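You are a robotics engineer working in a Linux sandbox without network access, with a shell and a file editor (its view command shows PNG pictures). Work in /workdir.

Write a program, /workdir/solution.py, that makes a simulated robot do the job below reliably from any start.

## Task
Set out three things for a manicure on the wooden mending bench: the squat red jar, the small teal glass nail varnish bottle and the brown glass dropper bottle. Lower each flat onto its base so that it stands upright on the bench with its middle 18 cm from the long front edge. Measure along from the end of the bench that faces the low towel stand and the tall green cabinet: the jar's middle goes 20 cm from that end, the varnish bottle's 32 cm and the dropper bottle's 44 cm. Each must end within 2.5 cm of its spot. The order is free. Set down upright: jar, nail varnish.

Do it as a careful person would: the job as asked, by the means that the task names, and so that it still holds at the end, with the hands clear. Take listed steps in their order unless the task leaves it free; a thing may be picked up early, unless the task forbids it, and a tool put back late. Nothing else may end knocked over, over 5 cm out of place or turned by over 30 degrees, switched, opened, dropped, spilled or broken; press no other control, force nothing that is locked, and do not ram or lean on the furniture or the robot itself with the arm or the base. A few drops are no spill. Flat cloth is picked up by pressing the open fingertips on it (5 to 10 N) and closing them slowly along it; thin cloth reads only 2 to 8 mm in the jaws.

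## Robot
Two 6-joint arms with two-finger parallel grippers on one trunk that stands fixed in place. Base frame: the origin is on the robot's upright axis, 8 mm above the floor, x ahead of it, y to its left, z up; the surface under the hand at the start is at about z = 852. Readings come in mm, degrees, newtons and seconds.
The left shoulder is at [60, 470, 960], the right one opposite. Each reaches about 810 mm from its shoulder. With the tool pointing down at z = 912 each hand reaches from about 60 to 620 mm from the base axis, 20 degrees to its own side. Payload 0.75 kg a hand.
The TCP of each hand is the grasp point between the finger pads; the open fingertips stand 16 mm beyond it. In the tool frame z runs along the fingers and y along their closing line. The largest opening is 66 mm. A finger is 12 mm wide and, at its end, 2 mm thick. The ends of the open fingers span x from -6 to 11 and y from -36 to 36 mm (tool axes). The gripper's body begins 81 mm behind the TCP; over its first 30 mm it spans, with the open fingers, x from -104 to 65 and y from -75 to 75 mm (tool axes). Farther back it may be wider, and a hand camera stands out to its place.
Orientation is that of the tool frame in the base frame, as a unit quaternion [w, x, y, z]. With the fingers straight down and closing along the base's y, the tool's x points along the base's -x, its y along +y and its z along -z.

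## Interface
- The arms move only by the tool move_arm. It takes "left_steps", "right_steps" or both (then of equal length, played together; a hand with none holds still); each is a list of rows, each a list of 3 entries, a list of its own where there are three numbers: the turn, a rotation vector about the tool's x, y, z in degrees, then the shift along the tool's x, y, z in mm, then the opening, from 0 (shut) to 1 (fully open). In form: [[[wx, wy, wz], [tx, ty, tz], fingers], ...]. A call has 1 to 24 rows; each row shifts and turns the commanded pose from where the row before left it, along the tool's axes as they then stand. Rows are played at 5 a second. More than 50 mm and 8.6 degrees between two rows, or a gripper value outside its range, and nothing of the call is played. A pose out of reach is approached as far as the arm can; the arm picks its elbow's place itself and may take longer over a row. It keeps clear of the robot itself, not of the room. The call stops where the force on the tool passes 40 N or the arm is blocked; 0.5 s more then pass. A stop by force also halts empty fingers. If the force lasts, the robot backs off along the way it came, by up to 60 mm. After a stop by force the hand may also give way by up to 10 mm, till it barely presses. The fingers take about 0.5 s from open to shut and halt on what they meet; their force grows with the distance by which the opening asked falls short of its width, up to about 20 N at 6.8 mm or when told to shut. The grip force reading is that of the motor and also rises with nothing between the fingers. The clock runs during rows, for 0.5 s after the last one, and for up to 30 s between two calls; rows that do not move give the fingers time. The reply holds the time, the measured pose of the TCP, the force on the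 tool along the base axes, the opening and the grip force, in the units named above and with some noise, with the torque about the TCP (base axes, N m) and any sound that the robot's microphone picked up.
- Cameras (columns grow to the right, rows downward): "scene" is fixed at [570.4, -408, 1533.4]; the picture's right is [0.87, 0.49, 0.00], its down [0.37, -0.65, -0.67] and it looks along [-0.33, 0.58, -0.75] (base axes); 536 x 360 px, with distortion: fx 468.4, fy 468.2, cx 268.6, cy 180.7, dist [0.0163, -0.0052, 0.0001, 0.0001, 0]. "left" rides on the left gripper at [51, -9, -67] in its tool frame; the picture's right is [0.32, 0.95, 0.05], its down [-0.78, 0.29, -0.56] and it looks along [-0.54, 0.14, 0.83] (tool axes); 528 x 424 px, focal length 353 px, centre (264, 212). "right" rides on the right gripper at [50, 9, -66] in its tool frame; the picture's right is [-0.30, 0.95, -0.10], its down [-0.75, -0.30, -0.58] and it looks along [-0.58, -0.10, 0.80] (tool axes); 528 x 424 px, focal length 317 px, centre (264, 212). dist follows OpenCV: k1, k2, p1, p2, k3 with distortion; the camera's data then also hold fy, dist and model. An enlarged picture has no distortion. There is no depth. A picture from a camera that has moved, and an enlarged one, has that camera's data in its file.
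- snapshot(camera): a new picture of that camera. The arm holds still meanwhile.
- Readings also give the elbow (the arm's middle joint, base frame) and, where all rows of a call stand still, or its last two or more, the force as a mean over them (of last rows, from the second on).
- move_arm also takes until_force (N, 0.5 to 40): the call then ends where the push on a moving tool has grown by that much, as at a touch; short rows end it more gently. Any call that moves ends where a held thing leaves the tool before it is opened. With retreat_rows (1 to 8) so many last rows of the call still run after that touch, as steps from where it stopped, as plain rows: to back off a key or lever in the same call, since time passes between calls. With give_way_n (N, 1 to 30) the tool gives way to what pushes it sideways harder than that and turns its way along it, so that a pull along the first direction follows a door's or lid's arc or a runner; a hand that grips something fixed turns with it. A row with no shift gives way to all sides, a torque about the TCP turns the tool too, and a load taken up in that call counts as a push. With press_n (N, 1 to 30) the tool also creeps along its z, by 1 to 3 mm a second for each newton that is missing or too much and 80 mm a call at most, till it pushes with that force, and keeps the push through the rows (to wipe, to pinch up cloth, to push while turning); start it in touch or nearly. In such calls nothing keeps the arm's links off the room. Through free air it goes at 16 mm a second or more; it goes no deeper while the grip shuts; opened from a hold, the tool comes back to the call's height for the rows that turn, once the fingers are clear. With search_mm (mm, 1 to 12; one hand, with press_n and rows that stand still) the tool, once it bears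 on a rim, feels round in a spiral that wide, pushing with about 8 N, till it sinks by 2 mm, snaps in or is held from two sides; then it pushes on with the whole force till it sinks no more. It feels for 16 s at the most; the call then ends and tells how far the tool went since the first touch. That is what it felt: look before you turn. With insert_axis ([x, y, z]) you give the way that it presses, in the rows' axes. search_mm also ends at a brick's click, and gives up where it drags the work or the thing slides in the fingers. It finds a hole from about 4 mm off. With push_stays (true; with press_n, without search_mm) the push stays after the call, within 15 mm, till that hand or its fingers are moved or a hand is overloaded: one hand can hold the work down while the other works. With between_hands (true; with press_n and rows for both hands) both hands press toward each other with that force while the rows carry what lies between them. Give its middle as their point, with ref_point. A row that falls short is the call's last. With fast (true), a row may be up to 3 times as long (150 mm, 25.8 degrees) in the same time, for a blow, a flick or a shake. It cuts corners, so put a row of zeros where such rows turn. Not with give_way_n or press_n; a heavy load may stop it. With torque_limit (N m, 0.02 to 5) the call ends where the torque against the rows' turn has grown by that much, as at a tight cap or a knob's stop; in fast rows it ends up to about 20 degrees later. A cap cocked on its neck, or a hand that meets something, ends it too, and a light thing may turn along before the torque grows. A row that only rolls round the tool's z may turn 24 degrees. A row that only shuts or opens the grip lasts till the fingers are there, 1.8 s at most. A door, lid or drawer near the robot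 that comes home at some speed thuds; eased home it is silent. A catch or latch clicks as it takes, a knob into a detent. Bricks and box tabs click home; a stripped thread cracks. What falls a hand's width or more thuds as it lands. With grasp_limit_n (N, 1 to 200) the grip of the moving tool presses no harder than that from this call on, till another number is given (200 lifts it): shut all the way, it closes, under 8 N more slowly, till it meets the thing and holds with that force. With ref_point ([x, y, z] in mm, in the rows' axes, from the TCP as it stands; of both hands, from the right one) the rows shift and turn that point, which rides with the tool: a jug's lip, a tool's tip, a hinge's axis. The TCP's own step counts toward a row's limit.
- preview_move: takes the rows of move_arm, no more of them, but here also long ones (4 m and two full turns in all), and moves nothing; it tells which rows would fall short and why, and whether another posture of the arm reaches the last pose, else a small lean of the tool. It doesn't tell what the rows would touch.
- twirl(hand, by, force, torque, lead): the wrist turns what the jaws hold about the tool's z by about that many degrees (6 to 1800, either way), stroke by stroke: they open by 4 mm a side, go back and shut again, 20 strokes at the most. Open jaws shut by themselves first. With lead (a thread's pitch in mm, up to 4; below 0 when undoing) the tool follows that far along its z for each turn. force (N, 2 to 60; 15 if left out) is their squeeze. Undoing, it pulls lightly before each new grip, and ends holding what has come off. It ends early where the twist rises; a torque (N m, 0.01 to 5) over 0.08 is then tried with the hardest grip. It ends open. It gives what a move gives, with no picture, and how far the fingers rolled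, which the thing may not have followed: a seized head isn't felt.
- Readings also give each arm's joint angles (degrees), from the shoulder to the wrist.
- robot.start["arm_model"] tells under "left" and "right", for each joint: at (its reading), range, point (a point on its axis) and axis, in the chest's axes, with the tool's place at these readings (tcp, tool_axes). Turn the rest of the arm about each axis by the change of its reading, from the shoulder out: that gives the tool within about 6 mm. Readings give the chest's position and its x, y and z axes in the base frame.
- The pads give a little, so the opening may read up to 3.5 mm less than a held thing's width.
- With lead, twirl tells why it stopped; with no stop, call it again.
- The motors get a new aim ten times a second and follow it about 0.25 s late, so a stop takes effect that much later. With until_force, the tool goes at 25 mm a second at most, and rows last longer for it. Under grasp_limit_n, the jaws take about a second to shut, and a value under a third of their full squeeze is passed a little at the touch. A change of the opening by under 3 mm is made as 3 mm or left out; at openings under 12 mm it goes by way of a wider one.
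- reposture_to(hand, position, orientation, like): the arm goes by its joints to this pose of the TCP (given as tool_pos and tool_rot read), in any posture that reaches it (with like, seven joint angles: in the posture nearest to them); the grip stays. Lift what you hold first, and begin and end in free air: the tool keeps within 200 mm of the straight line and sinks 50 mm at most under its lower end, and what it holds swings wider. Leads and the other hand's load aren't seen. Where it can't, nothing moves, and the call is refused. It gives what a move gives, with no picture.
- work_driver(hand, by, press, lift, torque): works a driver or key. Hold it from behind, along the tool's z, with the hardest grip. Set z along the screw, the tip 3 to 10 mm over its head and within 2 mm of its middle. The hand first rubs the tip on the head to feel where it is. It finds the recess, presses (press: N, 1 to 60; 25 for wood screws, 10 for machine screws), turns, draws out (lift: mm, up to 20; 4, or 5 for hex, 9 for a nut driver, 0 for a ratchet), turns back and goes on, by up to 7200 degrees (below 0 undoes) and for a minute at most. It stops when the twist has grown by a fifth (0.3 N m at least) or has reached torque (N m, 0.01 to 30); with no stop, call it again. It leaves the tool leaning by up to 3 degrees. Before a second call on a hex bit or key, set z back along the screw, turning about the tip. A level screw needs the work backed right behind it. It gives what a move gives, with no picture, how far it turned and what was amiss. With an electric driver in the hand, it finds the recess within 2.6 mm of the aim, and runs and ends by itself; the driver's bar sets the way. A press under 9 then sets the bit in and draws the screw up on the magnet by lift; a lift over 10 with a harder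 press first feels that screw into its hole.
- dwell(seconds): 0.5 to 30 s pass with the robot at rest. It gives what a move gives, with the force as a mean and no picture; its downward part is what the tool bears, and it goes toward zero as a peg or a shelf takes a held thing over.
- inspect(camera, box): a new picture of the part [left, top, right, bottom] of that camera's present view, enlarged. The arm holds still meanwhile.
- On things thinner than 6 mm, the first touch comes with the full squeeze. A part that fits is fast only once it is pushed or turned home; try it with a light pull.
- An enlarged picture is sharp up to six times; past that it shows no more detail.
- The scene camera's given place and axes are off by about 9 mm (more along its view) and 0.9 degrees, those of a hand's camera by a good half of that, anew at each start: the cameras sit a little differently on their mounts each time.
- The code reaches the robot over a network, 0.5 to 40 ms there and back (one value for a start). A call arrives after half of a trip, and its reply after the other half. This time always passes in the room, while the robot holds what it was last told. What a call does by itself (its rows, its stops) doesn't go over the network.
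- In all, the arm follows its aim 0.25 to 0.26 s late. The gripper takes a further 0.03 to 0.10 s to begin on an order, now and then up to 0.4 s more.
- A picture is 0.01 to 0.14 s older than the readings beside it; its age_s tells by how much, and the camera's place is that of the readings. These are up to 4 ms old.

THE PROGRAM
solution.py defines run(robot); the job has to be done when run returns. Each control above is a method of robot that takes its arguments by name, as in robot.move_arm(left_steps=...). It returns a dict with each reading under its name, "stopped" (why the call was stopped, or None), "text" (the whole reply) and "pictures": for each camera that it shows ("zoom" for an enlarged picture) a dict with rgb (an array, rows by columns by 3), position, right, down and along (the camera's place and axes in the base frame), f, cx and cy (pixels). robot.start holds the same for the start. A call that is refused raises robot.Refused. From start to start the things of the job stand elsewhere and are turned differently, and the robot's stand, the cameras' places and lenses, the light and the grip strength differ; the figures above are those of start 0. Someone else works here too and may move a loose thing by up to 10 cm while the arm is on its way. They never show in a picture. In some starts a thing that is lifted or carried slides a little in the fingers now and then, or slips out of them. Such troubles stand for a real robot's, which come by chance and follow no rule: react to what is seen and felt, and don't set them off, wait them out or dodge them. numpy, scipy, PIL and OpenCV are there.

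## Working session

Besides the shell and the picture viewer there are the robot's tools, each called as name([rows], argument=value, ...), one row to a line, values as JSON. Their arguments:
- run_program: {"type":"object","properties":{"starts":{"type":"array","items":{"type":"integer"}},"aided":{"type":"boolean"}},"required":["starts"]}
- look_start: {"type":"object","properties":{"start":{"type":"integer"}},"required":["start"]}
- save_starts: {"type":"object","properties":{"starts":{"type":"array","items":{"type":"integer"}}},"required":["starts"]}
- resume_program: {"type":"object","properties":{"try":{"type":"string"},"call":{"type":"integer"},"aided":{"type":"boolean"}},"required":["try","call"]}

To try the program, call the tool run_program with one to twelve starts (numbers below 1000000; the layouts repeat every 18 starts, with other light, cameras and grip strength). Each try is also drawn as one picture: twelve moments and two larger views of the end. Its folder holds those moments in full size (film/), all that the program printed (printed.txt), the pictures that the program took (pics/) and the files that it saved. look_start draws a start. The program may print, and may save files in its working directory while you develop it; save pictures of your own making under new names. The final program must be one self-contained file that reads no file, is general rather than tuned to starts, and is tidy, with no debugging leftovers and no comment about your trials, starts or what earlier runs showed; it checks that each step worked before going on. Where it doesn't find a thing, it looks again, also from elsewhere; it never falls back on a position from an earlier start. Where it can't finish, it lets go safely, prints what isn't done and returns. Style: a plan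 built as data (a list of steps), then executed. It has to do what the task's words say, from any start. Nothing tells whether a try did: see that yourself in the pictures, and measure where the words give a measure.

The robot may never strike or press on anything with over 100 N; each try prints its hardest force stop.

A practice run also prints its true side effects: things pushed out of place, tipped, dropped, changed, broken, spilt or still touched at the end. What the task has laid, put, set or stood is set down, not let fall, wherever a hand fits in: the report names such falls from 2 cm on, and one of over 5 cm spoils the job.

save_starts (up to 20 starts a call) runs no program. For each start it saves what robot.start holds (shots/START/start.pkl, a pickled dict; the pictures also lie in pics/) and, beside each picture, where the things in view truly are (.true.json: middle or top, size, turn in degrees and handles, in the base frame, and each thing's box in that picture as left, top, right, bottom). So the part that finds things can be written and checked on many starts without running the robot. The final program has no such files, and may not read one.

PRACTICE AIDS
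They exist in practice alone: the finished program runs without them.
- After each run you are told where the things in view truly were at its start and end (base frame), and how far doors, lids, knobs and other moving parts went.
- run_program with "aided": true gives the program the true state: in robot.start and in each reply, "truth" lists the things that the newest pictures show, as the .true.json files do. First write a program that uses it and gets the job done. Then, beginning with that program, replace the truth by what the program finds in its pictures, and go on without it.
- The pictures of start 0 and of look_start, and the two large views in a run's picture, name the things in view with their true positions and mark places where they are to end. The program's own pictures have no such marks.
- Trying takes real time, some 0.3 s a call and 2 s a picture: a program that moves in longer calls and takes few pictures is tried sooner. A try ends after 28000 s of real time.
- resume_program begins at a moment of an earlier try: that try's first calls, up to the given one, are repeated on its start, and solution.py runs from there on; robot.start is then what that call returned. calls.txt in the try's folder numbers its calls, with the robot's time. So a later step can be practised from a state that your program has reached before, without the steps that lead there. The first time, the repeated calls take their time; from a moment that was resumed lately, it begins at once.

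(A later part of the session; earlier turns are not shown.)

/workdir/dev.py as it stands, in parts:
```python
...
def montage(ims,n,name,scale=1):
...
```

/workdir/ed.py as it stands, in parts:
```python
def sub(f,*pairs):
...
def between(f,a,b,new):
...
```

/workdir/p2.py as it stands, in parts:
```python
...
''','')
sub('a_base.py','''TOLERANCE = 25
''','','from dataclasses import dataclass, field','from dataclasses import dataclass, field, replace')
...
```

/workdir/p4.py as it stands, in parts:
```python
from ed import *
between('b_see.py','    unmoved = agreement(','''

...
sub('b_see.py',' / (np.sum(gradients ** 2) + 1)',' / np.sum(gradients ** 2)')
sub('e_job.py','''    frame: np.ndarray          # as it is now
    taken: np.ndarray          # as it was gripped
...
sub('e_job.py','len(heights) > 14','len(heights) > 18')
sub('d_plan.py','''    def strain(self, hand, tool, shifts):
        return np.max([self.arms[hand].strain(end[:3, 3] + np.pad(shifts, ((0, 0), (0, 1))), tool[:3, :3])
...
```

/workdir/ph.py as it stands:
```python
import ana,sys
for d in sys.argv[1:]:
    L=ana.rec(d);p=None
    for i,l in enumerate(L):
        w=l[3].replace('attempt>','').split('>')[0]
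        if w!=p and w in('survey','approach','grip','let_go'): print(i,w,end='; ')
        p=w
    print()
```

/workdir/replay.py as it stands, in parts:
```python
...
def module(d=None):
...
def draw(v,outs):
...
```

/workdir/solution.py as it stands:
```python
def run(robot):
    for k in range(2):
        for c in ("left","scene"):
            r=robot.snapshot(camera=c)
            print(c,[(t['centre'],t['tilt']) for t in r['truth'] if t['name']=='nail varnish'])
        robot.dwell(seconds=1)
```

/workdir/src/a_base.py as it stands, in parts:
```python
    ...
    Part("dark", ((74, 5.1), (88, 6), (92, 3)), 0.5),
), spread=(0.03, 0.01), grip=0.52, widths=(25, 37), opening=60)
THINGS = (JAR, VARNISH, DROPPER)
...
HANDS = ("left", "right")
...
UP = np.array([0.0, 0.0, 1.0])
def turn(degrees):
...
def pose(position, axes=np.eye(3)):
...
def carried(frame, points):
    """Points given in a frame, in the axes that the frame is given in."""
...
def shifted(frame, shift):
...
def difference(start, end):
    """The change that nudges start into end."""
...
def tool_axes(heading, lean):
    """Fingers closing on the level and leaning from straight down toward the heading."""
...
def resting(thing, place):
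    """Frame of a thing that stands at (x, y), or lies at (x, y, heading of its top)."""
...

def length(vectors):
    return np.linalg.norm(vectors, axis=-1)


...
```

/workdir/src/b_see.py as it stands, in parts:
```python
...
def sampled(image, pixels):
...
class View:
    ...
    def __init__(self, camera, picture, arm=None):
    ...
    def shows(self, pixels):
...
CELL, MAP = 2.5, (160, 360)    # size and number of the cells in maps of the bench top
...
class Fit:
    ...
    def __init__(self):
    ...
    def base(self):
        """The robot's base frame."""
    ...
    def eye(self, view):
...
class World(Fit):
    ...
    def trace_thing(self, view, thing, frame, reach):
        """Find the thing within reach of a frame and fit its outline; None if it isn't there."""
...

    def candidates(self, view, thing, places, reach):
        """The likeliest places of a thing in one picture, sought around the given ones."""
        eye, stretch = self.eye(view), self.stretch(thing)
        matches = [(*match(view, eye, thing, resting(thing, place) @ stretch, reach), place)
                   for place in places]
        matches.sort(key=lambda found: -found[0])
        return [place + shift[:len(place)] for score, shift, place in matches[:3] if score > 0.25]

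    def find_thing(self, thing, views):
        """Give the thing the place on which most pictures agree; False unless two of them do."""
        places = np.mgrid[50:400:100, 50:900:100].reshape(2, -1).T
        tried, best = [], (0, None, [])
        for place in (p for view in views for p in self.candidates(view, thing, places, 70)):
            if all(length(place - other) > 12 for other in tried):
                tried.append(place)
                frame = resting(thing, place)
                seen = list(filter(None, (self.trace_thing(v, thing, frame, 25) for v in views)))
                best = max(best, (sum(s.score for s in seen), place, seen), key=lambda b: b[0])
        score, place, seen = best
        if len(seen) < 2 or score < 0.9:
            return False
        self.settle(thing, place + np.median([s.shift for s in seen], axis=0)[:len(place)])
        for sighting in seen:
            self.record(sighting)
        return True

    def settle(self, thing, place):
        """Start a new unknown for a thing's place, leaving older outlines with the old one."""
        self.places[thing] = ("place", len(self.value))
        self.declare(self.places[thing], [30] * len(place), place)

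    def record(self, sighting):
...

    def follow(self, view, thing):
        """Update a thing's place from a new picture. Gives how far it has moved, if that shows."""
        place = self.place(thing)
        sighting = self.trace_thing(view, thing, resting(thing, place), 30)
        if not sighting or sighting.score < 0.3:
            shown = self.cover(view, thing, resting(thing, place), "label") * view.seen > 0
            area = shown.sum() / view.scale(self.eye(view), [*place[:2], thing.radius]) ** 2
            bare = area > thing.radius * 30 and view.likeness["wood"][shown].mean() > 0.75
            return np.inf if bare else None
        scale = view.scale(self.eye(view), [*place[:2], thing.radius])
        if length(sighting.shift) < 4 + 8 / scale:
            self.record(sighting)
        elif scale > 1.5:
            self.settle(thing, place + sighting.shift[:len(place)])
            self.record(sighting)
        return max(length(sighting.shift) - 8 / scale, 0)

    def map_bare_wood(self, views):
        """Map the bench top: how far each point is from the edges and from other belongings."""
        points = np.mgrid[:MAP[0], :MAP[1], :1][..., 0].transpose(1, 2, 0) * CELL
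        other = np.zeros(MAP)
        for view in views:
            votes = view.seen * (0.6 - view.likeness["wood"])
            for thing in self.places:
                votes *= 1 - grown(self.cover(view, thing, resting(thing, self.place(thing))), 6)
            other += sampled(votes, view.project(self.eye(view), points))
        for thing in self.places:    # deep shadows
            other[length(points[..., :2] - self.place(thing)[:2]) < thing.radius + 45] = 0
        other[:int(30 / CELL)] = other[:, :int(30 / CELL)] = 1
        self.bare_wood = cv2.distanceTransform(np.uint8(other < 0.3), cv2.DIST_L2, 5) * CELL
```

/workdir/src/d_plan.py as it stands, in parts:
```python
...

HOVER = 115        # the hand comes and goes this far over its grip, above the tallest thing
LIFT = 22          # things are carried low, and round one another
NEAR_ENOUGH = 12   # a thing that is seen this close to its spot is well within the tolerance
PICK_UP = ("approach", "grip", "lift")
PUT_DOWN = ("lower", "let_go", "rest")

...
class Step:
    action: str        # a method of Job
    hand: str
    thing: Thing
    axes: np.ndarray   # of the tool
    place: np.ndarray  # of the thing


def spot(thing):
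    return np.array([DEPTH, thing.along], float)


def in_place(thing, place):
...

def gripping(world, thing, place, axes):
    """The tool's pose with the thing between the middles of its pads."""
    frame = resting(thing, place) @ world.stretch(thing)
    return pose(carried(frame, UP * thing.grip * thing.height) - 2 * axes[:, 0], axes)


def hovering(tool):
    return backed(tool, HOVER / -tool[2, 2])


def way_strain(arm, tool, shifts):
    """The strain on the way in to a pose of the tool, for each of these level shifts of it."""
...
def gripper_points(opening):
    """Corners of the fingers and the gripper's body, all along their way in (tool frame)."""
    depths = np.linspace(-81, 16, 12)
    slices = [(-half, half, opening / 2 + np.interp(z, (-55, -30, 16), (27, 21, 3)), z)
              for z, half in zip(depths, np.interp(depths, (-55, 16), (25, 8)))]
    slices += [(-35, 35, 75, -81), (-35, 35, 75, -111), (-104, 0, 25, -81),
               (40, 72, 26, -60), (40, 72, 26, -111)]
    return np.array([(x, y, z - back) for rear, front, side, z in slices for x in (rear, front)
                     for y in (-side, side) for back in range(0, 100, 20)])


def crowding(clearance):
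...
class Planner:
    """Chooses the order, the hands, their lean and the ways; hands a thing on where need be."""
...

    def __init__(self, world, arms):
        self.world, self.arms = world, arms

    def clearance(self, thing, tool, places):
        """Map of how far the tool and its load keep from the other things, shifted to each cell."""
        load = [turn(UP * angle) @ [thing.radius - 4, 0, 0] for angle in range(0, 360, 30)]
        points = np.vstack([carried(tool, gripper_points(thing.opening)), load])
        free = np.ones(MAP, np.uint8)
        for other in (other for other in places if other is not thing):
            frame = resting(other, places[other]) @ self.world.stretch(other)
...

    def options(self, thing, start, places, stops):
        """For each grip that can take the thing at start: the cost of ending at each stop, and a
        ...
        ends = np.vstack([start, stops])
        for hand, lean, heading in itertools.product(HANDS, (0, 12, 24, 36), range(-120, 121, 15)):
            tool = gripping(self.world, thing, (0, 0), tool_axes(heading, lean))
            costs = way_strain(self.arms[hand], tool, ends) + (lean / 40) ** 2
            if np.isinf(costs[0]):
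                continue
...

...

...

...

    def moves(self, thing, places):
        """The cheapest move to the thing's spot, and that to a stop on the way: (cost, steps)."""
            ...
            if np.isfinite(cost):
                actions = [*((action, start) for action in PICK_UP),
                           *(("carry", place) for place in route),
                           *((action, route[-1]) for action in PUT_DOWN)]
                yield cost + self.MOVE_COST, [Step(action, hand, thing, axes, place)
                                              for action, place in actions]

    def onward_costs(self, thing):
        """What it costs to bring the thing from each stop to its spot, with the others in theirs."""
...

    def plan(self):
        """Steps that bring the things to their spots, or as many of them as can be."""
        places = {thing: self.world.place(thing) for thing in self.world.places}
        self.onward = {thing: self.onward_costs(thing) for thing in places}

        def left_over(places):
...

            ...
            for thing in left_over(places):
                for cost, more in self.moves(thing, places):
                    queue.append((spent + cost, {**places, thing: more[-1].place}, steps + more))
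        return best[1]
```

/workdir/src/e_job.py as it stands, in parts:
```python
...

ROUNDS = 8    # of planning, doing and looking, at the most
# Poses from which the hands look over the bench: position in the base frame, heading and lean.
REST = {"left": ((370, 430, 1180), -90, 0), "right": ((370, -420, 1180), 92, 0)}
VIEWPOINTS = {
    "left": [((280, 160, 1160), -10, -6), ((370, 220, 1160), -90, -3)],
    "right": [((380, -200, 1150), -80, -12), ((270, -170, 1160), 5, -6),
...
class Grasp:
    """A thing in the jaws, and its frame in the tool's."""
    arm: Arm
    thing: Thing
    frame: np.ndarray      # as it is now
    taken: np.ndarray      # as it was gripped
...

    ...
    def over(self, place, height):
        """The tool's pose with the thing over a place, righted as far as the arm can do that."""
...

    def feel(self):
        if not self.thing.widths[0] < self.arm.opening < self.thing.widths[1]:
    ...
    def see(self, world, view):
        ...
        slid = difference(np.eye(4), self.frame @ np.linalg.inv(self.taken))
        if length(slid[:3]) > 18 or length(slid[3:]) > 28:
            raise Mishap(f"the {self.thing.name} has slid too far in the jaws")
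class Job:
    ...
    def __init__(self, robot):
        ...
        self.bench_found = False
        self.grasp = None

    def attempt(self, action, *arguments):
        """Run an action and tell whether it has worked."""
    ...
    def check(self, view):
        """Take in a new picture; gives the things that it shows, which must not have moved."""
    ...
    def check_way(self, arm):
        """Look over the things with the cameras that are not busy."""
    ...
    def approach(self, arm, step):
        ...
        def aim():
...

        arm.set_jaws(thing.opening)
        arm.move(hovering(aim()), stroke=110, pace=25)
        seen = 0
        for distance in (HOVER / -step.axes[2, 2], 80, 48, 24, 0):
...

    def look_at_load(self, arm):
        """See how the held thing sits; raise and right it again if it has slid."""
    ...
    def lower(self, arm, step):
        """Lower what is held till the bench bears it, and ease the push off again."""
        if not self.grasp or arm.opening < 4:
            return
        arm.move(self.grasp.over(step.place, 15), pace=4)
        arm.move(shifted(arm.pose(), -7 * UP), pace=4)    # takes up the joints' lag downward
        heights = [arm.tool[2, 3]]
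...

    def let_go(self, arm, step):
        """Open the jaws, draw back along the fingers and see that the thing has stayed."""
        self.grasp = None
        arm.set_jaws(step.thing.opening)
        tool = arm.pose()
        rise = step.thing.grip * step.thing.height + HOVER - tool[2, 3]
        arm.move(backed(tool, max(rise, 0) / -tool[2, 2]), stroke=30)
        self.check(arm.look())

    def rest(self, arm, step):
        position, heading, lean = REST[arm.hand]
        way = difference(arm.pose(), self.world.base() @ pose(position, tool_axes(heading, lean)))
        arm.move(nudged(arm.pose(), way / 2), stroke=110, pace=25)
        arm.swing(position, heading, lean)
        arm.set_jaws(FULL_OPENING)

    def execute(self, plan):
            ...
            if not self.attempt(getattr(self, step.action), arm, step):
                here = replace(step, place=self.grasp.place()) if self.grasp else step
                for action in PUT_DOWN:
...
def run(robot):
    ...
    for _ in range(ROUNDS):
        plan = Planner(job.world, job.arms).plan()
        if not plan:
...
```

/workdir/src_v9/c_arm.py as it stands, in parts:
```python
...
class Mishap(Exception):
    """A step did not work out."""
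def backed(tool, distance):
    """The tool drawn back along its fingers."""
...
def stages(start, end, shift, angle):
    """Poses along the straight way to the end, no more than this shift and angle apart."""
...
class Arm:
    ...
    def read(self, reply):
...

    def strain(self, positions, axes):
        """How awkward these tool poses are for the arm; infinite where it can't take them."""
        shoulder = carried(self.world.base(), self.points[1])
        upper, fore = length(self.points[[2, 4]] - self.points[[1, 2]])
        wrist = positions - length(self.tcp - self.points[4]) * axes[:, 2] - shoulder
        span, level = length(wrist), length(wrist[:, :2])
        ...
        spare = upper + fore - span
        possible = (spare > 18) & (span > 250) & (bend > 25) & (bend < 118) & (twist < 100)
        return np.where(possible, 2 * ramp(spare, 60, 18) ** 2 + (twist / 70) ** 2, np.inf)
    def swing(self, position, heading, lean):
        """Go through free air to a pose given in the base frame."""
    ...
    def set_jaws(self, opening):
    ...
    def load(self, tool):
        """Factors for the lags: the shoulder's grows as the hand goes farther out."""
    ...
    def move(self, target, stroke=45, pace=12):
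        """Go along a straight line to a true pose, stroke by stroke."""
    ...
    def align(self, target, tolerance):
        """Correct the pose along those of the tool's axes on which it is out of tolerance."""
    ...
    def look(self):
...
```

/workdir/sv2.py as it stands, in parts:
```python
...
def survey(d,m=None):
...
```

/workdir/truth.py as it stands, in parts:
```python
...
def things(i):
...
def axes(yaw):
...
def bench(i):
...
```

```bash
cd /workdir && python - <<'E'
import pickle
s=pickle.load(open('shots/0/start.pkl','rb'));print(s['arm_model']['left']['range'],s['arm_model']['right']['range'])
E
cat > p5.py <<'E'
from ed import *
sub('a_base.py','grip=0.52','grip=0.5')
between('b_see.py','    def find_thing(','    def settle(','''    def best_place(self, thing, views, places):
        """Score, place and sightings for the place on which the pictures agree best."""
        tried, found = [], [(0, None, [])]
        for place in (place for view in views for place in self.candidates(view, thing, places)):
            if all(length(place - other) > 12 for other in tried):
                tried.append(place)
                frame = resting(thing, place)
                seen = list(filter(None, (self.trace_thing(v, thing, frame, 25) for v in views)))
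                found.append((sum(sighting.score for sighting in seen), place, seen))
        return max(found, key=lambda entry: entry[0])

    def find_thing(self, thing, views):
        """Seek a thing all over the bench, standing or else lying; it has to be seen twice."""
        standing = np.mgrid[50:400:100, 50:900:100].reshape(2, -1).T
        lying = np.mgrid[50:400:100, 50:900:100, 0:360:20].reshape(3, -1).T
        best = self.best_place(thing, views, standing)
        if best[0] < 2.2:
            best = max(best, self.best_place(thing, views, lying), key=lambda entry: entry[0])
        score, place, seen = best
        if len(seen) < 2 or score < 0.9:
            return False
        self.settle(thing, displaced(place, np.median([s.shift for s in seen], axis=0)))
        for sighting in seen:
            self.record(sighting)
        return True

''')
between('b_see.py','    def follow(','    def map_bare_wood(','''    def follow(self, view, thing):
        """Update a thing's place from a new picture. Gives how far it has moved, if that shows."""
        place = self.place(thing)
        frame = resting(thing, place)
        scale = view.scale(self.eye(view), [*place[:2], thing.radius])
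        sighting = self.trace_thing(view, thing, frame, 30)
        found = sighting and sighting.score > 0.28
        if found and length(sighting.shift) < 4 + 8 / scale:
            self.record(sighting)
            return 0
        cover = self.cover(view, thing, frame, "label") > 0
        if cover.sum() / scale ** 2 < thing.radius * 30 or view.seen[cover].mean() < 0.8:
            return None
        if not found:
            return np.inf if view.likeness["wood"][cover].mean() > 0.7 else None
        if scale > 1.5:
            self.settle(thing, displaced(place, sighting.shift))
            self.record(sighting)
        return length(sighting.shift) - 8 / scale

''')
sub('b_see.py','def candidates(self, view, thing, places, reach)','def candidates(self, view, thing, places)','@ stretch, reach), place)','@ stretch, 70), place)','[place + shift[:len(place)] for','[displaced(place, shift) for')
sub('a_base.py','''def length(''','''def displaced(place, shift):
    return np.r_[place[:2] + shift[:2], place[2:]]


def length(''')
sub('d_plan.py','LIFT = 22 ','LIFT = 15 ','''    return pose(carried(frame, UP * thing.grip * thing.height) - 2 * axes[:, 0], axes)
''','''    tool = pose(carried(frame, UP * thing.grip * thing.height) - 2 * axes[:, 0], axes)
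    return raised(tool, LOWEST)
''','''    return backed(tool, HOVER / -tool[2, 2])
''','''    return raised(tool, HOVER)
''','''def gripping(''','''def raised(tool, height):
    """The tool drawn back along its fingers till it is at least this high."""
    return backed(tool, max(height - tool[2, 3], 0) / -tool[2, 2])


def gripping(''','''HOVER = 115        # the hand comes and goes this far over its grip, above the tallest thing
''','''HOVER = 165        # the hand comes and goes at this height, above the tallest thing
LOWEST = 22        # with the tool this high, the fingertips just clear the bench
''','''    def __init__(self, world, arms):
        self.world, self.arms = world, arms
''','''    def __init__(self, world, arms, failed):
        self.world, self.arms, self.failed = world, arms, failed
        self.onward = {thing: self.onward_costs(thing) for thing in world.places}

    def distrust(self, hand, thing, axes):
        """Cost for each failed step with a grip much like this one."""
        return 2 * sum(step.hand == hand and step.thing is thing and np.sum(step.axes * axes) > 2.8
                       for step in self.failed)
''','''        self.onward = {thing: self.onward_costs(thing) for thing in places}
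''','',''' + (lean / 40) ** 2
''',''' + (lean / 40) ** 2 + 4 * (lean > 40)
            costs += self.distrust(hand, thing, tool[:3, :3]) / 2
''','(0, 12, 24, 36), range(-120, 121, 15)','range(0, 49, 12), range(-120, 121, 15)',
'''                actions = [*((action, start) for action in PICK_UP),
                           *(("carry", place) for place in route),
                           *((action, route[-1]) for action in PUT_DOWN)]
                yield cost + self.MOVE_COST, [Step(action, hand, thing, axes, place)
                                              for action, place in actions]
''','''                yield cost, transfer(hand, thing, axes, axes, [start, *route])

    def rightings(self, thing, places):
        """The cheapest move that stands a lying thing up, by a quarter turn of the tool."""
        start, choices = places[thing], []
        for hand, lean, veer in itertools.product(HANDS, (-40, -28, 40, 48), range(-90, 91, 15)):
            heading, end_lean = start[2] + 180 * (lean > 0), lean - 90 * np.sign(lean)
            first = gripping(self.world, thing, start, tool_axes(heading, lean))
            place = first[:2, 3]
            last = gripping(self.world, thing, (0, 0), tool_axes(heading + veer, end_lean))
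            first = shifted(first, [*-place, 0])
            arm, cell = self.arms[hand], place[None, None, ::-1] / CELL
            tools = [first, *stages(first, last, 30, 15)]
            cost = np.mean([way_strain(arm, tool, place[None]) for tool in tools])
            if np.isfinite(cost):
                cost += np.max([crowding(sampled(self.clearance(thing, tool, places), cell))
                                for tool in tools])
                cost += abs(veer) / 90 + self.distrust(hand, thing, first[:3, :3])
                steps = transfer(hand, thing, first[:3, :3], last[:3, :3], [start, place])
                choices.append((cost, steps))
        return sorted((c for c in choices if np.isfinite(c[0])), key=lambda choice: choice[0])[:1]
''','''                for cost, more in self.moves(thing, places):
                    queue.append((spent + cost, {**places, thing: more[-1].place}, steps + more))
''','''                moves = self.moves if len(places[thing]) == 2 else self.rightings
                for cost, more in moves(thing, places):
                    after = {**places, thing: more[-1].place}
                    queue.append((spent + cost + self.MOVE_COST, after, steps + more))
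''','''def spot(''','''def transfer(hand, thing, axes, upright_axes, route):
    """The steps that take a thing at the first of some places and stand it at the last."""
    return [Step("approach", hand, thing, axes, route[0]),
            Step("grip", hand, thing, upright_axes, route[0]),
            Step("lift", hand, thing, upright_axes, route[0]),
            *(Step("carry", hand, thing, upright_axes, place) for place in route[1:]),
            *(Step(action, hand, thing, upright_axes, route[-1]) for action in PUT_DOWN)]


def spot(''','''PICK_UP = ("approach", "grip", "lift")
''','','for back in range(0, 100, 20)','for back in range(0, 160, 20)')
sub('e_job.py','ROUNDS = 8 ','ROUNDS = 12','''        self.grasp = None

    def attempt''','''        self.grasp, self.failed = None, []

    def attempt''','''                here = replace''','''                self.failed.append(step)
                here = replace''','Planner(job.world, job.arms)','Planner(job.world, job.arms, job.failed)',
'> 18 or length(slid[3:]) > 28','> 11 or length(slid[3:]) > 24','''over(step.place, 15), pace=4)
        arm.move(shifted(arm.pose(), -7''','''over(step.place, LIFT - 3), pace=4)
        arm.move(shifted(arm.pose(), -6''','arm.opening < 4','arm.opening < SHUT','''ROUNDS''','''ROUNDS''') if 0 else None
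s=open('src/e_job.py').read()
for a,b in [('ROUNDS = 8    #','SHUT = 4       # under this opening the jaws are empty\nROUNDS = 12    #'),('''        self.grasp = None

    def attempt''','''        self.grasp, self.failed = None, []

    def attempt'''),('''                here = replace''','''                self.failed.append(step)
                here = replace'''),('Planner(job.world, job.arms)','Planner(job.world, job.arms, job.failed)'),
('> 18 or length(slid[3:]) > 28','> 11 or length(slid[3:]) > 24'),('''over(step.place, 15), pace=4)
        arm.move(shifted(arm.pose(), -7''','''over(step.place, LIFT - 3), pace=4)
        arm.move(shifted(arm.pose(), -6'''),('arm.opening < 4','arm.opening < SHUT')]: sub('e_job.py',a,b)
between('e_job.py','        seen = 0','    def look_at_load','''        for distance in (length(arm.pose()[:3, 3] - aim()[:3, 3]), 80, 48, 24, 0):
            arm.move(backed(aim(), distance))
            if thing not in self.check(arm.look()) and distance == 48:
                raise Mishap(f"the {thing.name} is not seen from close by")
            arm.align(backed(aim(), distance), (4, 1.5, 3.5) if distance < 80 else 8)

    def grip(self, arm, step):
        """Shut the jaws. The thing's frame is spun so that, upright, the tool has the step's axes."""
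        arm.set_jaws(0)
        frame = np.linalg.inv(arm.pose()) @ resting(step.thing, self.world.place(step.thing))
        x, y, _ = step.axes @ frame[:3, 0]
        frame = frame @ pose(0, turn(-UP * np.degrees(np.arctan2(y, x))))
        grasp = Grasp(arm, step.thing, frame, frame)
        grasp.feel()
        self.grasp = grasp
        del self.world.places[step.thing]
        self.check(arm.look())

    def lift(self, arm, step):
        """Raise the thing off the bench, then turn it upright."""
        tool, upright = arm.pose(), self.grasp.over((0, 0), LIFT)
        upright[:2, 3] = tool[:2, 3]
        arm.move(pose(upright[:3, 3], tool[:3, :3]), pace=6)
        arm.move(upright, pace=6)
        self.grasp.feel()
        self.check_way(arm)

''')
between('e_job.py','    def let_go(','    def rest(','''    def let_go(self, arm, step):
        """Open the jaws, draw back along the fingers and see that the thing has stayed."""
        self.grasp = None
        if arm.opening > SHUT:    # else the thing may stand beside them, and opening would tip it
            arm.set_jaws(step.thing.opening)
        arm.move(hovering(arm.pose()), stroke=30)
        self.check(arm.look())

''')
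E
python p5.py && ./build.sh && python -m pyflakes solution.py 2>&1 | head
```

```text
[[-175.0, 175.0], [-104.0, 70.0], [0.0, 0.0], [2.0, 178.0], [-175.0, 175.0], [-105.0, 126.0], [-175.0, 175.0]] [[-175.0, 175.0], [-104.0, 70.0], [0.0, 0.0], [2.0, 178.0], [-175.0, 175.0], [-105.0, 126.0], [-175.0, 175.0]]
1320 solution.py
python3.13: No module named pyflakes
```

resume_program(try="011_start30", call=200, aided=true)

```text
start 30: the program ran to its end; ended at 376 s after 100 calls; force stops 0; side effects: varnish tipped; picture: runs/013_start30/film.png
truly, at the start (base frame, mm): face scrub jar middle [441.0, -25.0, 897.0], turned -161.0 degrees; nail varnish middle [424.0, 112.0, 901.0], turned -33.0 degrees; dropper bottle middle [279.0, -135.0, 914.0], turned 1.0 degrees; battery middle [548.0, -156.0, 874.0], turned -80.0 degrees; battery middle [555.0, -81.0, 874.0], turned -85.0 degrees; battery middle [588.0, -159.0, 874.0], turned -90.0 degrees; battery middle [595.0, -85.0, 874.0], turned -95.0 degrees; bangle middle [556.0, 49.0, 874.0], turned 175.0 degrees; folded glasses middle [597.0, 176.0, 888.0], turned -90.0 degrees; battery test button middle [663.0, -251.0, 891.0], slid to -0.0 (shut 0.0, open 3.0); battery tester middle [693.0, -254.0, 883.0], turned -95.0 degrees; lint roller middle [631.0, 334.0, 893.0], turned -175.0 degrees
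truly, at the end (base frame, mm): face scrub jar middle [389.0, -137.0, 897.0], turned -162.0 degrees; nail varnish middle [442.0, 66.0, 882.0], turned -33.0 degrees; dropper bottle middle [408.0, 106.0, 914.0], turned 1.0 degrees; lint roller middle [631.0, 334.0, 893.0], turned -175.0 degrees; sewing tape measure middle [590.0, 464.0, 875.0], turned -125.0 degrees; battery middle [548.0, -156.0, 874.0], turned -80.0 degrees; battery test button middle [663.0, -251.0, 891.0], slid to -0.0 (shut 0.0, open 3.0); folded glasses middle [597.0, 176.0, 888.0], turned -90.0 degrees; battery middle [588.0, -159.0, 874.0], turned -90.0 degrees
truly, parts that move: battery test button slides from 0 (shut) to 3 (open) mm: -0 at the start, -0 to -0 on the way, -0 at the end; top right bench drawer slides from 0 (shut) to 408 (open) mm: 0 at the start, 0 to 0 on the way, 0 at the end; ultrasonic cleaner button slides from 0 (shut) to 3 (open) mm: -0 at the start, -0 to -0 on the way, -0 at the end; battery tester front contact spring slides from 0 (shut) to 4 (open) mm: -0 at the start, -0 to -0 on the way, -0 at the end; second right bench drawer slides from 0 (shut) to 408 (open) mm: 0 at the start, 0 to 0 on the way, 0 at the end; battery charger front contact spring slides from 0 (shut) to 4 (open) mm: -0 at the start, -0 to -0 on the way, -0 at the end
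Not done: the nail varnish does not stand on its spot.
calls 101 cpu 130
```

```bash
cd /workdir && cat > pl.py <<'E'
from replay import *
import pickle,time
def setup(m,st):
    s=pickle.load(open(f'shots/{st%18}/start.pkl','rb'));J=m.Job(types.SimpleNamespace(start=s));W=J.world;c,yaw,z=TR.bench(st);W.value['bench'][:]=[*c,z,yaw]
    o=np.ones(m.MAP,np.uint8);o[:12]=o[:,:12]=o[120:]=0;W.bare_wood=cv2.distanceTransform(o,cv2.DIST_L2,5)*m.CELL;return J,W
if __name__=='__main__':
  m=module()
  for st in(30,5):
    J,W=setup(m,st);P=m.Planner(W,J.arms,[])
    for p in[(215,407),(180,200),(180,320),(100,320),(100,550),(200,560)]:
        t0=time.time();print(st,p,*['%s%-2.0f'%(r[0][1][0].hand[0],r[0][0]) if (r:=P.rightings(m.VARNISH,{m.VARNISH:np.array([*p,h],float)})) else ' . ' for h in range(-180,180,20)],'%.1f'%((time.time()-t0)/18))
E
python pl.py; python - <<'E'
from sv2 import *
t0=time.time();m,J,V,drops,rob=survey('013_start30');W=J.world;print([W.place(t) for t in W.places],drops,time.time()-t0)
montage([draw(v,W.outlines) for v in V[-10:]],5,'pics/a.png',.7)
E
```

```text
30 (215, 407) l2  l2   .   .   .   .   .   .   .   .   .   .   .  l2  l2   .   .  l2  0.6
30 (180, 200) r2  r1   .   .  r1  r2  r2  r2   .   .   .   .   .   .   .   .  r2  r2  0.5
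30 (180, 320) r3  r2   .   .  r2  r2  r2   .   .   .   .   .   .  l3   .   .   .   .  0.4
30 (100, 320) l2  r2  r2   .   .  r2  r2  r2   .   .   .   .  l2  l2  l2   .   .  l2  0.5
30 (100, 550) l1  l2  l2  l1   .   .   .   .   .   .   .   .  l2  l2  l2   .   .   .  0.5
30 (200, 560) l1  l2  l2  l2   .   .   .   .   .   .   .   .  l2  l2  l2  l1   .   .  0.5
5 (215, 407)  .   .   .   .   .   .   .   .   .   .   .   .   .   .   .   .   .   .  0.4
5 (180, 200)  .   .  r2  r2  r2   .   .   .   .   .   .   .   .   .   .  r2  r2  r2  0.5
5 (180, 320)  .   .   .  r2  r2   .   .   .   .   .   .   .   .   .   .   .   .  r3  0.5
5 (100, 320) r2   .   .  r2  r2  r2   .   .   .   .   .   .   .   .   .   .  r2  r2  0.5
5 (100, 550) l2  l2   .   .   .   .   .   .   .   .   .   .  l2  l2  l2   .   .  l2  0.5
5 (200, 560)  .   .   .   .   .   .   .   .   .   .   .   .   .   .  l3   .   .  l2  0.5
[array([178.8, 198.3]), array([214.4, 406.3,  61.5]), array([ 69.3, 190.4])] [[], [], []] 46.94714283943176
```

View /workdir/pics/a.png

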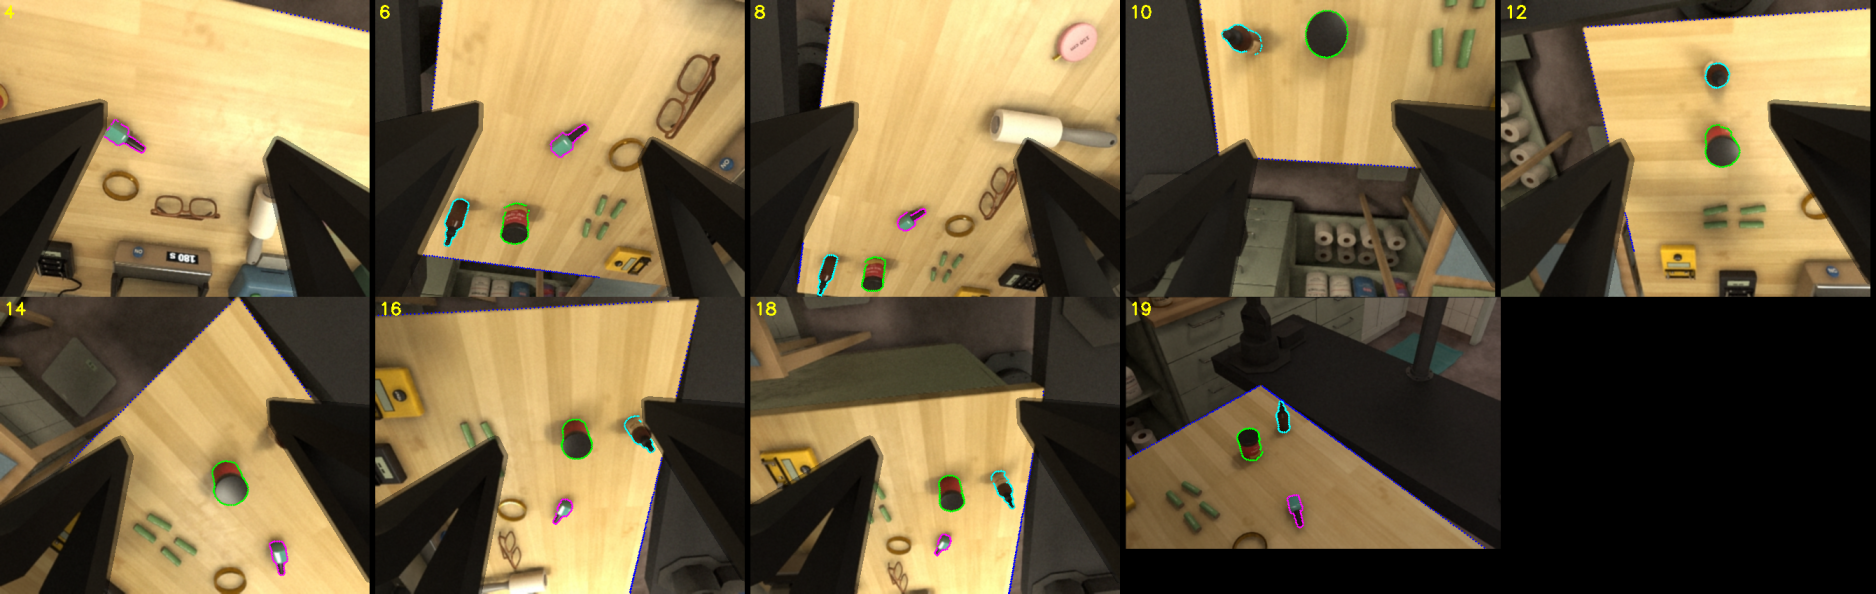

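```bash
cd /workdir && cat > p6.py <<'E'
from ed import *
between('d_plan.py','def transfer(','def spot(','''def transfer(hand, thing, axes, end_axes, route):
    """The steps that take a thing, carry it along a route of places and put it down."""
    return [Step("approach", hand, thing, axes),
            *(Step(action, hand, thing, end_axes, route[0]) for action in PICK_UP),
            *(Step("carry", hand, thing, end_axes, place) for place in route),
            *(Step(action, hand, thing, end_axes, route[-1]) for action in PUT_DOWN)]


''')
between('d_plan.py','    def rightings(','    def onward_costs(','')
between('d_plan.py','    def plan(',None,'''    def arrange(self, places):
        """Steps that bring the standing things to their spots, or as many of them as can be."""
        def to_move(places):
            return [t for t, place in places.items() if len(place) == 2 and not in_place(t, place)]

        queue, best = [(0.0, places, [])], (len(to_move(places)), [])
        for _ in range(40):
            if not queue or best[0] == 0:
                break
            queue.sort(key=lambda state: state[0] + 2 * self.MOVE_COST * len(to_move(state[1])))
            spent, places, steps = queue.pop(0)
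            if len(to_move(places)) < best[0]:
                best = len(to_move(places)), steps
            for thing in to_move(places):
                for cost, more in self.moves(thing, places):
                    after = {**places, thing: more[-1].place}
                    queue.append((spent + cost + self.MOVE_COST, after, steps + more))
        return best[1]

    def turnings(self, thing, places, choices):
        """Steps for each choice of (hand, axes, end axes, end place) that works, the best first."""
        found = []
        for hand, axes, end_axes, end in choices:
            first = gripping(self.world, thing, places[thing], axes)
            last = gripping(self.world, thing, end, end_axes)
            turned = pose([*first[:2, 3], last[2, 3]], end_axes)
            tools = [first, *stages(first, turned, 40, 20), *stages(turned, last, 40, 20)]
            cost = np.max([self.arms[hand].strain(tool[None, :3, 3], tool[:3, :3])
                           for tool in (hovering(first), *tools, hovering(last))])
            if np.isfinite(cost):
                hold = np.linalg.inv(first) @ resting(thing, places[thing])
                cost += max(crowding(self.gap(thing, tool, hold, places)) for tool in tools)
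                cost += self.distrust(hand, thing, axes) + len(tools) / 5
                found.append((cost, transfer(hand, thing, axes, end_axes, [end])))
        return [steps for cost, steps in sorted(found, key=lambda f: f[0]) if np.isfinite(cost)]

    def stand_up(self, thing, places):
        """Steps that right a lying thing by a quarter turn of the tool, if there are any."""
        start, choices = places[thing], []
        for hand, lean, veer in itertools.product(HANDS, (-40, -28, 40, 48), range(-90, 91, 30)):
            heading = start[2] + 180 * (lean > 0)
            end_axes = tool_axes(heading + veer, lean - 90 * np.sign(lean))
            choices.append((hand, tool_axes(heading, lean), end_axes, start[:2]))
        return next(iter(self.turnings(thing, places, choices)), [])

    def turn_and_stand_up(self, thing, places):
        """Steps that first lay a lying thing nearer and another way round, and then right it."""
        start, choices = places[thing], []
        for hand, heading, lean, veer, nearer in itertools.product(
                HANDS, start[2] + np.array([0, 180]), (0, 30), range(-150, 151, 30), (0, 70, 140)):
            way = self.arms[hand].shoulder()[:2] - start[:2]
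            end = np.r_[np.maximum(start[:2] + nearer * way / length(way), 80), start[2] + veer]
            choices.append((hand, tool_axes(heading, lean), tool_axes(heading + veer, lean), end))
        for steps in self.turnings(thing, places, choices):
            more = self.stand_up(thing, {**places, thing: steps[-1].place})
            if more:
                return steps + more
        return []

    def plan(self):
        places = {thing: self.world.place(thing) for thing in self.world.places}
        for thing in (thing for thing in places if len(places[thing]) == 3):
            steps = self.stand_up(thing, places) or self.turn_and_stand_up(thing, places)
            if steps:
                return steps
        return self.arrange(places)
''')
sub('d_plan.py','PUT_DOWN = (','PICK_UP = ("grip", "lift")\nPUT_DOWN = (','axes, axes, [start, *route])','axes, axes, route)',
'''    action: str        # a method of Job
    hand: str
    thing: Thing
    axes: np.ndarray   # of the tool
    place: np.ndarray  # of the thing
''','''    action: str                 # a method of Job
    hand: str
    thing: Thing
    axes: np.ndarray            # that the tool is to have
    place: np.ndarray = None    # that the thing is bound for
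''','''    def clearance(self, thing, tool, places):
        """Map of how far the tool and its load keep from the other things, shifted to each cell."""
        load = [turn(UP * angle) @ [thing.radius - 4, 0, 0] for angle in range(0, 360, 30)]
        points = np.vstack([carried(tool, gripper_points(thing.opening)), load])
''','''    def clearance(self, thing, tool, hold, places):
        """Map of how far the tool and its load keep from the other things, shifted to each cell."""
        load = [turn(UP * angle) @ [thing.radius - 4, 0, z]
                for angle in range(0, 360, 30) for z in (0, thing.height)]
        points = carried(tool, np.vstack([gripper_points(thing.opening), carried(hold, load)]))
''','''    def options(''','''    def gap(self, thing, tool, hold, places):
        """How far the tool and its load are from the other things."""
        cell = np.array(MAP) // 2
        return self.clearance(thing, shifted(tool, [*-cell * CELL, 0]), hold, places)[tuple(cell)]

    def options(''','self.clearance(thing, tool, places)','self.clearance(thing, tool, np.linalg.inv(tool), places)')
sub('c_arm.py','''        shoulder = carried(self.world.base(), self.points[1])
''','','axes[:, 2] - shoulder','axes[:, 2] - self.shoulder()','''    def strain(''','''    def shoulder(self):
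        return carried(self.world.base(), self.points[1])

    def strain(''','twist < 100','twist < 120')
between('e_job.py','    frame: np.ndarray      # as','    def feel(','''    heading: np.ndarray    # with which it is to lie; empty if it is to stand
    frame: np.ndarray      # as it is now
    taken: np.ndarray      # as it was gripped
    marks: tuple = None    # what the hand's camera saw of it last

    def place(self):
        middle = carried(self.arm.pose() @ self.frame, UP * self.thing.height / 2)
        return np.r_[middle[:2], self.heading]

    def over(self, place, height):
        """The tool's pose with the thing over a place, righted as far as the arm can do that."""
        frame = shifted(resting(self.thing, place), UP * height)
        pivot = difference(self.taken, self.frame)[3:]
        for share in np.linspace(1, 0, 5):
            hold = pose(self.frame[:3, 3], turn(share * pivot) @ self.taken[:3, :3])
            tool = frame @ np.linalg.inv(hold)
            if np.isfinite(way_strain(self.arm, tool, np.zeros((1, 2)))):
                break
        return tool

''')
sub('e_job.py','''so that, upright, the tool has the step's axes."""''','''to give the tool the step's axes later."""''','x, y, _ = step.axes @ frame[:3, 0]','x, y, _ = resting(step.thing, step.place)[:3, :3].T @ step.axes @ frame[:3, 0]','Grasp(arm, step.thing, frame','Grasp(arm, step.thing, step.place[2:], frame',
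'''then turn it upright."""
        tool, upright = arm.pose(), self.grasp.over((0, 0), LIFT)
        upright[:2, 3] = tool[:2, 3]
        arm.move(pose(upright[:3, 3], tool[:3, :3]), pace=6)
        arm.move(upright, pace=6)
''','''then turn it the way it is to be put down."""
        tool, turned = arm.pose(), self.grasp.over(step.place, LIFT)
        turned[:2, 3] = tool[:2, 3]
        arm.move(pose(turned[:3, 3], tool[:3, :3]), pace=6)
        arm.move(turned, pace=6)
''','''        arm.set_jaws(thing.opening)
        arm.move(hovering(aim())''','''        arm.swing(*READY[arm.hand])
        arm.set_jaws(thing.opening)
        arm.move(hovering(aim())''','''        position, heading, lean = REST[arm.hand]
''','''        position, heading, lean = READY[arm.hand]
''','''        arm.swing(position, heading, lean)
''','''        arm.swing(*REST[arm.hand])
''','''VIEWPOINTS = {
    "left": [((280''','''READY = {"left": ((370, 430, 1180), -35, 0), "right": ((370, -420, 1180), 35, 0)}
VIEWPOINTS = {
    "left": [((280''')
E
python p6.py && ./build.sh && cat > pl2.py <<'E'
from pl import *
m=module();st=int(sys.argv[1])
J,W=setup(m,st);P=m.Planner(W,J.arms,[])
def f(p,h):
    pl={m.VARNISH:np.array([*p,h],float)}
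    r=P.stand_up(m.VARNISH,pl) or P.turn_and_stand_up(m.VARNISH,pl)
    return '%-3s'%(''.join(s.hand[0] for s in r if s.action=='grip') or '.')
for p in[(215,407),(180,200),(180,320),(100,320),(100,550),(200,560)]:
    t0=time.time();print(st,p,*[f(p,h) for h in range(-180,180,30)],'%.1f'%((time.time()-t0)/12))
E
export OMP_NUM_THREADS=1; python pl2.py 30 > o1 & python pl2.py 5 >o2; wait; cat o1 o2
```

```text
1357 solution.py
30 (215, 407) l   l   rl  rr  ll  ll  ll  ll  rl  l   ll  ll  1.9
30 (180, 200) r   rr  rr  r   r   rr  rr  rr  rr  rr  rr  r   2.3
30 (180, 320) r   r   rr  r   r   lr  lr  rl  rl  l   ll  ll  1.2
30 (100, 320) r   r   rr  r   r   lr  lr  rl  l   l   ll  l   1.0
30 (100, 550) l   l   l   ll  ll  ll  ll  l   l   l   ll  ll  1.7
30 (200, 560) l   l   l   ll  ll  ll  ll  ll  l   l   l   ll  1.1
5 (215, 407) rr  rr  rr  .   .   .   .   .   .   .   .   .   1.3
5 (180, 200) rr  rr  r   r   rr  rr  rr  rr  rr  rr  r   r   1.8
5 (180, 320) r   rr  r   r   .   .   .   .   .   .   .   r   1.4
5 (100, 320) r   rr  r   r   rr  rr  rr  rr  rr  rr  rr  r   1.7
5 (100, 550) l   rr  rr  .   .   .   .   .   l   l   ll  ll  2.2
5 (200, 560) ll  .   .   .   .   .   .   .   .   ll  ll  ll  1.5
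```

resume_program(try="011_start30", call=200, aided=true)

```text
start 30: the program ran to its end; ended at 482 s after 175 calls; force stops 1, the hardest at 40 N; side effects: varnish tipped; picture: runs/014_start30/film.png
truly, at the start (base frame, mm): face scrub jar middle [441.0, -25.0, 897.0], turned -161.0 degrees; nail varnish middle [424.0, 112.0, 901.0], turned -33.0 degrees; dropper bottle middle [279.0, -135.0, 914.0], turned 1.0 degrees; battery middle [548.0, -156.0, 874.0], turned -80.0 degrees; battery middle [555.0, -81.0, 874.0], turned -85.0 degrees; battery middle [588.0, -159.0, 874.0], turned -90.0 degrees; battery middle [595.0, -85.0, 874.0], turned -95.0 degrees; bangle middle [556.0, 49.0, 874.0], turned 175.0 degrees; folded glasses middle [597.0, 176.0, 888.0], turned -90.0 degrees; battery test button middle [663.0, -251.0, 891.0], slid to -0.0 (shut 0.0, open 3.0); battery tester middle [693.0, -254.0, 883.0], turned -95.0 degrees; lint roller middle [631.0, 334.0, 893.0], turned -175.0 degrees
truly, at the end (base frame, mm): face scrub jar middle [389.0, -137.0, 897.0], turned -162.0 degrees; nail varnish middle [448.0, 70.0, 882.0], turned -34.0 degrees; dropper bottle middle [410.0, 105.0, 914.0], turned 1.0 degrees; lint roller middle [631.0, 334.0, 893.0], turned -175.0 degrees; sewing tape measure middle [590.0, 464.0, 875.0], turned -125.0 degrees; battery middle [548.0, -156.0, 874.0], turned -80.0 degrees; battery test button middle [663.0, -251.0, 891.0], slid to -0.0 (shut 0.0, open 3.0); folded glasses middle [597.0, 176.0, 888.0], turned -90.0 degrees; battery middle [588.0, -159.0, 874.0], turned -90.0 degrees
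truly, parts that move: battery test button slides from 0 (shut) to 3 (open) mm: -0 at the start, -0 to -0 on the way, -0 at the end; battery tester front contact spring slides from 0 (shut) to 4 (open) mm: -0 at the start, -0 to -0 on the way, -0 at the end; top right bench drawer slides from 0 (shut) to 408 (open) mm: 0 at the start, 0 to 0 on the way, 0 at the end; battery charger front contact spring slides from 0 (shut) to 4 (open) mm: -0 at the start, -0 to -0 on the way, -0 at the end; ultrasonic cleaner button slides from 0 (shut) to 3 (open) mm: -0 at the start, -0 to -0 on the way, -0 at the end; battery charger middle contact spring slides from 0 (shut) to 4 (open) mm: -0 at the start, -0 to -0 on the way, -0 at the end; second right bench drawer slides from 0 (shut) to 408 (open) mm: 0 at the start, 0 to 0 on the way, 0 at the end
carry: the right arm stopped: stopped in row 3 (right hand): the force on the tool passed its limit at 40 N (the readings are from after the stop); the commanded pose is now the measured one
Not done: the nail varnish does not stand on its spot.
calls 176 cpu 115
```

```bash
cd /workdir && python ph.py 014_start30; python ana.py 014_start30 28 75 | sed 's/face\[[^t]*t[0-9]*//; s/drop\[[^t]*t[0-9]*//; s/  */ /g' | cut -c1-150
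```

```text
1 survey; 20 approach; 38 grip; 60 let_go; 73 survey; 92 approach; 115 grip; 146 let_go; 157 survey; 
28 snap right nail[215. 407. -2.]t88 
29 approach>move>glide r [195.5 364.8 126. ] q [53.6 33. 59.2 1.8 58.1 0.2] fz -5.8 w 46.0 
30 approach>move>glide r [203.2 385.6 93.1] q [54. 39.1 54.7 2. 56.4 0. ] fz -3.3 w 46.0 
31 snap right nail[215. 407. -2.]t88 
32 approach>move>glide r [212. 398.8 65.5] q [53.8 44. 51.3 2.4 54.7 0.5] fz -2.0 w 46.0 
33 snap right nail[215. 407. -2.]t88 
34 approach>move>glide r [219.3 410.6 45.7] q [54. 48.5 46.9 1.5 54.3 0.2] fz -3.9 w 46.0 
35 snap right nail[215. 407. -2.]t88 
36 approach>move>glide r [225.1 418.9 22. ] q [53.9 53.2 42.3 1.9 54.7 -0.1] fz -2.2 w 46.0 
37 snap right nail[215. 407. -2.]t88 
38 grip>set_jaws r [225.5 419.4 22. ] q [53.8 53.7 41.1 2.2 55.6 -0.3] fz -0.2 w 12.6 
39 snap right nail[216. 406. -2.]t88 
40 lift>move>glide r [226.2 420.9 38.7] q [53.8 53.7 38. 2.2 58.6 0.1] fz -9.6 w 12.6 
41 lift>move>glide r [228.2 420.8 42. ] q [53.8 53.7 37.5 1.7 58.7 0.5] fz -0.3 w 12.6 
42 snap scene nail[218. 407. 18.]t88 
43 snap left nail[218. 407. 18.]t88 
44 snap right nail[218. 407. 18.]t88 
45 carry>move>glide r [228.1 420.7 50.6] q [53.8 52.1 39.4 1.6 57.3 0.5] fz -4.6 w 12.6 stopped in row 3 (right hand): the force on the tool passed it
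46 lower>move>glide r [228.3 422.9 43.1] q [53.8 54.3 36.2 1.9 59.3 0.2] fz -0.8 w 12.6 stops so far: 1, the hardest at 40 N
47 lower>move>glide r [229.1 424.9 37.8] q [53.8 54.9 36.1 2. 58.5 0.2] fz 2.3 w 12.6 stops so far: 1, the hardest at 40 N
48 lower r [229. 424.1 33.4] q [53.8 55.3 36.1 2. 58.6 0.2] fz 5.6 w 12.6 stops so far: 1, the hardest at 40 N
49 lower r [229.3 424.6 32.1] q [53.8 55.3 36.4 2. 58.2 0.2] fz 5.8 w 12.6 stops so far: 1, the hardest at 40 N
50 lower r [229.5 425.2 30.5] q [53.8 55.3 36.7 2. 57.6 0.2] fz 6.2 w 12.6 stops so far: 1, the hardest at 40 N
51 lower r [229.4 425.1 27.3] q [53.8 55.6 36.7 2. 57.6 0.2] fz 5.6 w 12.6 stops so far: 1, the hardest at 40 N
52 lower r [229.4 425.4 25.5] q [53.8 55.6 37. 2. 57.1 0.2] fz 6.2 w 12.6 stops so far: 1, the hardest at 40 N
53 lower r [229.5 425.7 22.5] q [53.8 55.7 37.3 2. 56.7 0.2] fz 5.5 w 12.6 stops so far: 1, the hardest at 40 N
54 lower r [229.9 426.2 22.2] q [53.8 55.8 37.4 2. 56.4 0.2] fz 8.2 w 12.5 stops so far: 1, the hardest at 40 N
55 lower r [230.1 426.2 19.2] q [53.8 55.8 38.1 2. 55.6 0.2] fz 6.4 w 12.5 stops so far: 1, the hardest at 40 N
56 lower r [230.2 426.4 18.8] q [53.8 55.8 38.2 2. 55.4 0.1] fz 8.2 w 12.5 stops so far: 1, the hardest at 40 N
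57 lower r [230.6 427.1 19.2] q [53.8 55.8 38.2 2. 55.1 0.1] fz 10.6 w 12.5 stops so far: 1, the hardest at 40 N
58 lower r [230.9 427.6 18.8] q [53.8 55.7 38.4 2. 54.6 0.1] fz 16.1 w 12.5 stops so far: 1, the hardest at 40 N
59 lower r [230.9 427.6 18.8] q [53.8 55.7 38.5 2. 54.5 0.1] fz 11.6 w 12.4 stops so far: 1, the hardest at 40 N
60 let_go>set_jaws r [236.3 421.4 19.1] q [53.2 55.3 39. 1.7 55. 0.3] fz 1.3 w 45.5 stops so far: 1, the hardest at 40 N
61 let_go>move>glide r [224.5 414.3 55.7] q [53.6 48.6 45.3 2.2 54.2 0.2] fz 2.0 w 45.8 stops so far: 1, the hardest at 40 N
62 let_go>move>glide r [222. 396.2 76.5] q [53.1 43.6 50.4 1.6 54.8 0.3] fz 1.0 w 45.8 stops so far: 1, the hardest at 40 N
63 let_go>move>glide r [214.7 381.9 97.4] q [53.1 39.2 54.1 1.3 56.2 0.3] fz 1.3 w 45.8 stops so far: 1, the hardest at 40 N
64 let_go>move>glide r [205.7 368.4 118.9] q [53. 34.8 57.6 1.6 57.3 0.2] fz 2.4 w 45.8 stops so far: 1, the hardest at 40 N
65 let_go>move>glide r [198. 355.5 142.7] q [53. 30.7 60.1 1.7 58.8 0.2] fz 4.4 w 45.8 stops so far: 1, the hardest at 40 N
66 let_go>move>glide r [190.4 342.7 165.2] q [52.9 26.9 62.1 1.7 60.4 0.2] fz 3.1 w 45.8 stops so far: 1, the hardest at 40 N
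67 snap right nail[221. 411. -2.]t88 
68 rest>move>glide r [185.6 270.1 188.5] q [48.8 16.4 72.3 2.7 65.9 -0.4] fz 3.7 w 45.8 stops so far: 1, the hardest at 40 N
69 rest>move>glide r [185.7 199.8 213.7] q [43.4 8.7 77.2 3.5 74.1 -2. ] fz 7.1 w 45.8 stops so far: 1, the hardest at 40 N
70 rest>move>glide r [187.3 126.1 236.7] q [36. 2.3 80. 4.3 83. -5.7] fz 6.4 w 45.8 stops so far: 1, the hardest at 40 N
71 rest>swing r [190.7 -80.4 297.9] q [ 9.5 -2.4 72.2 -0.1 112.5 -82.5] fz -9.3 w 45.8 stops so far: 1, the hardest at 40 N
72 rest>set_jaws r [190.7 -82.5 298.7] q [ 9.1 -2.4 72.1 0. 112.7 -82.7] fz -11.0 w 65.8 stops so far: 1, the hardest at 40 N
73 survey>swing l [117. 762.7 303. ] q [ 7.5 -3. 71.7 -0.2 112.9 -82.8] fz 11.0 w 66.0 stops so far: 1, the hardest at 40 N
74 survey>swing r [190.7 -82.5 298.7] q [ 9.1 -2.4 72. 0. 112.7 -82.7] fz -10.0 w 65.8 stops so far: 1, the hardest at 40 N
```

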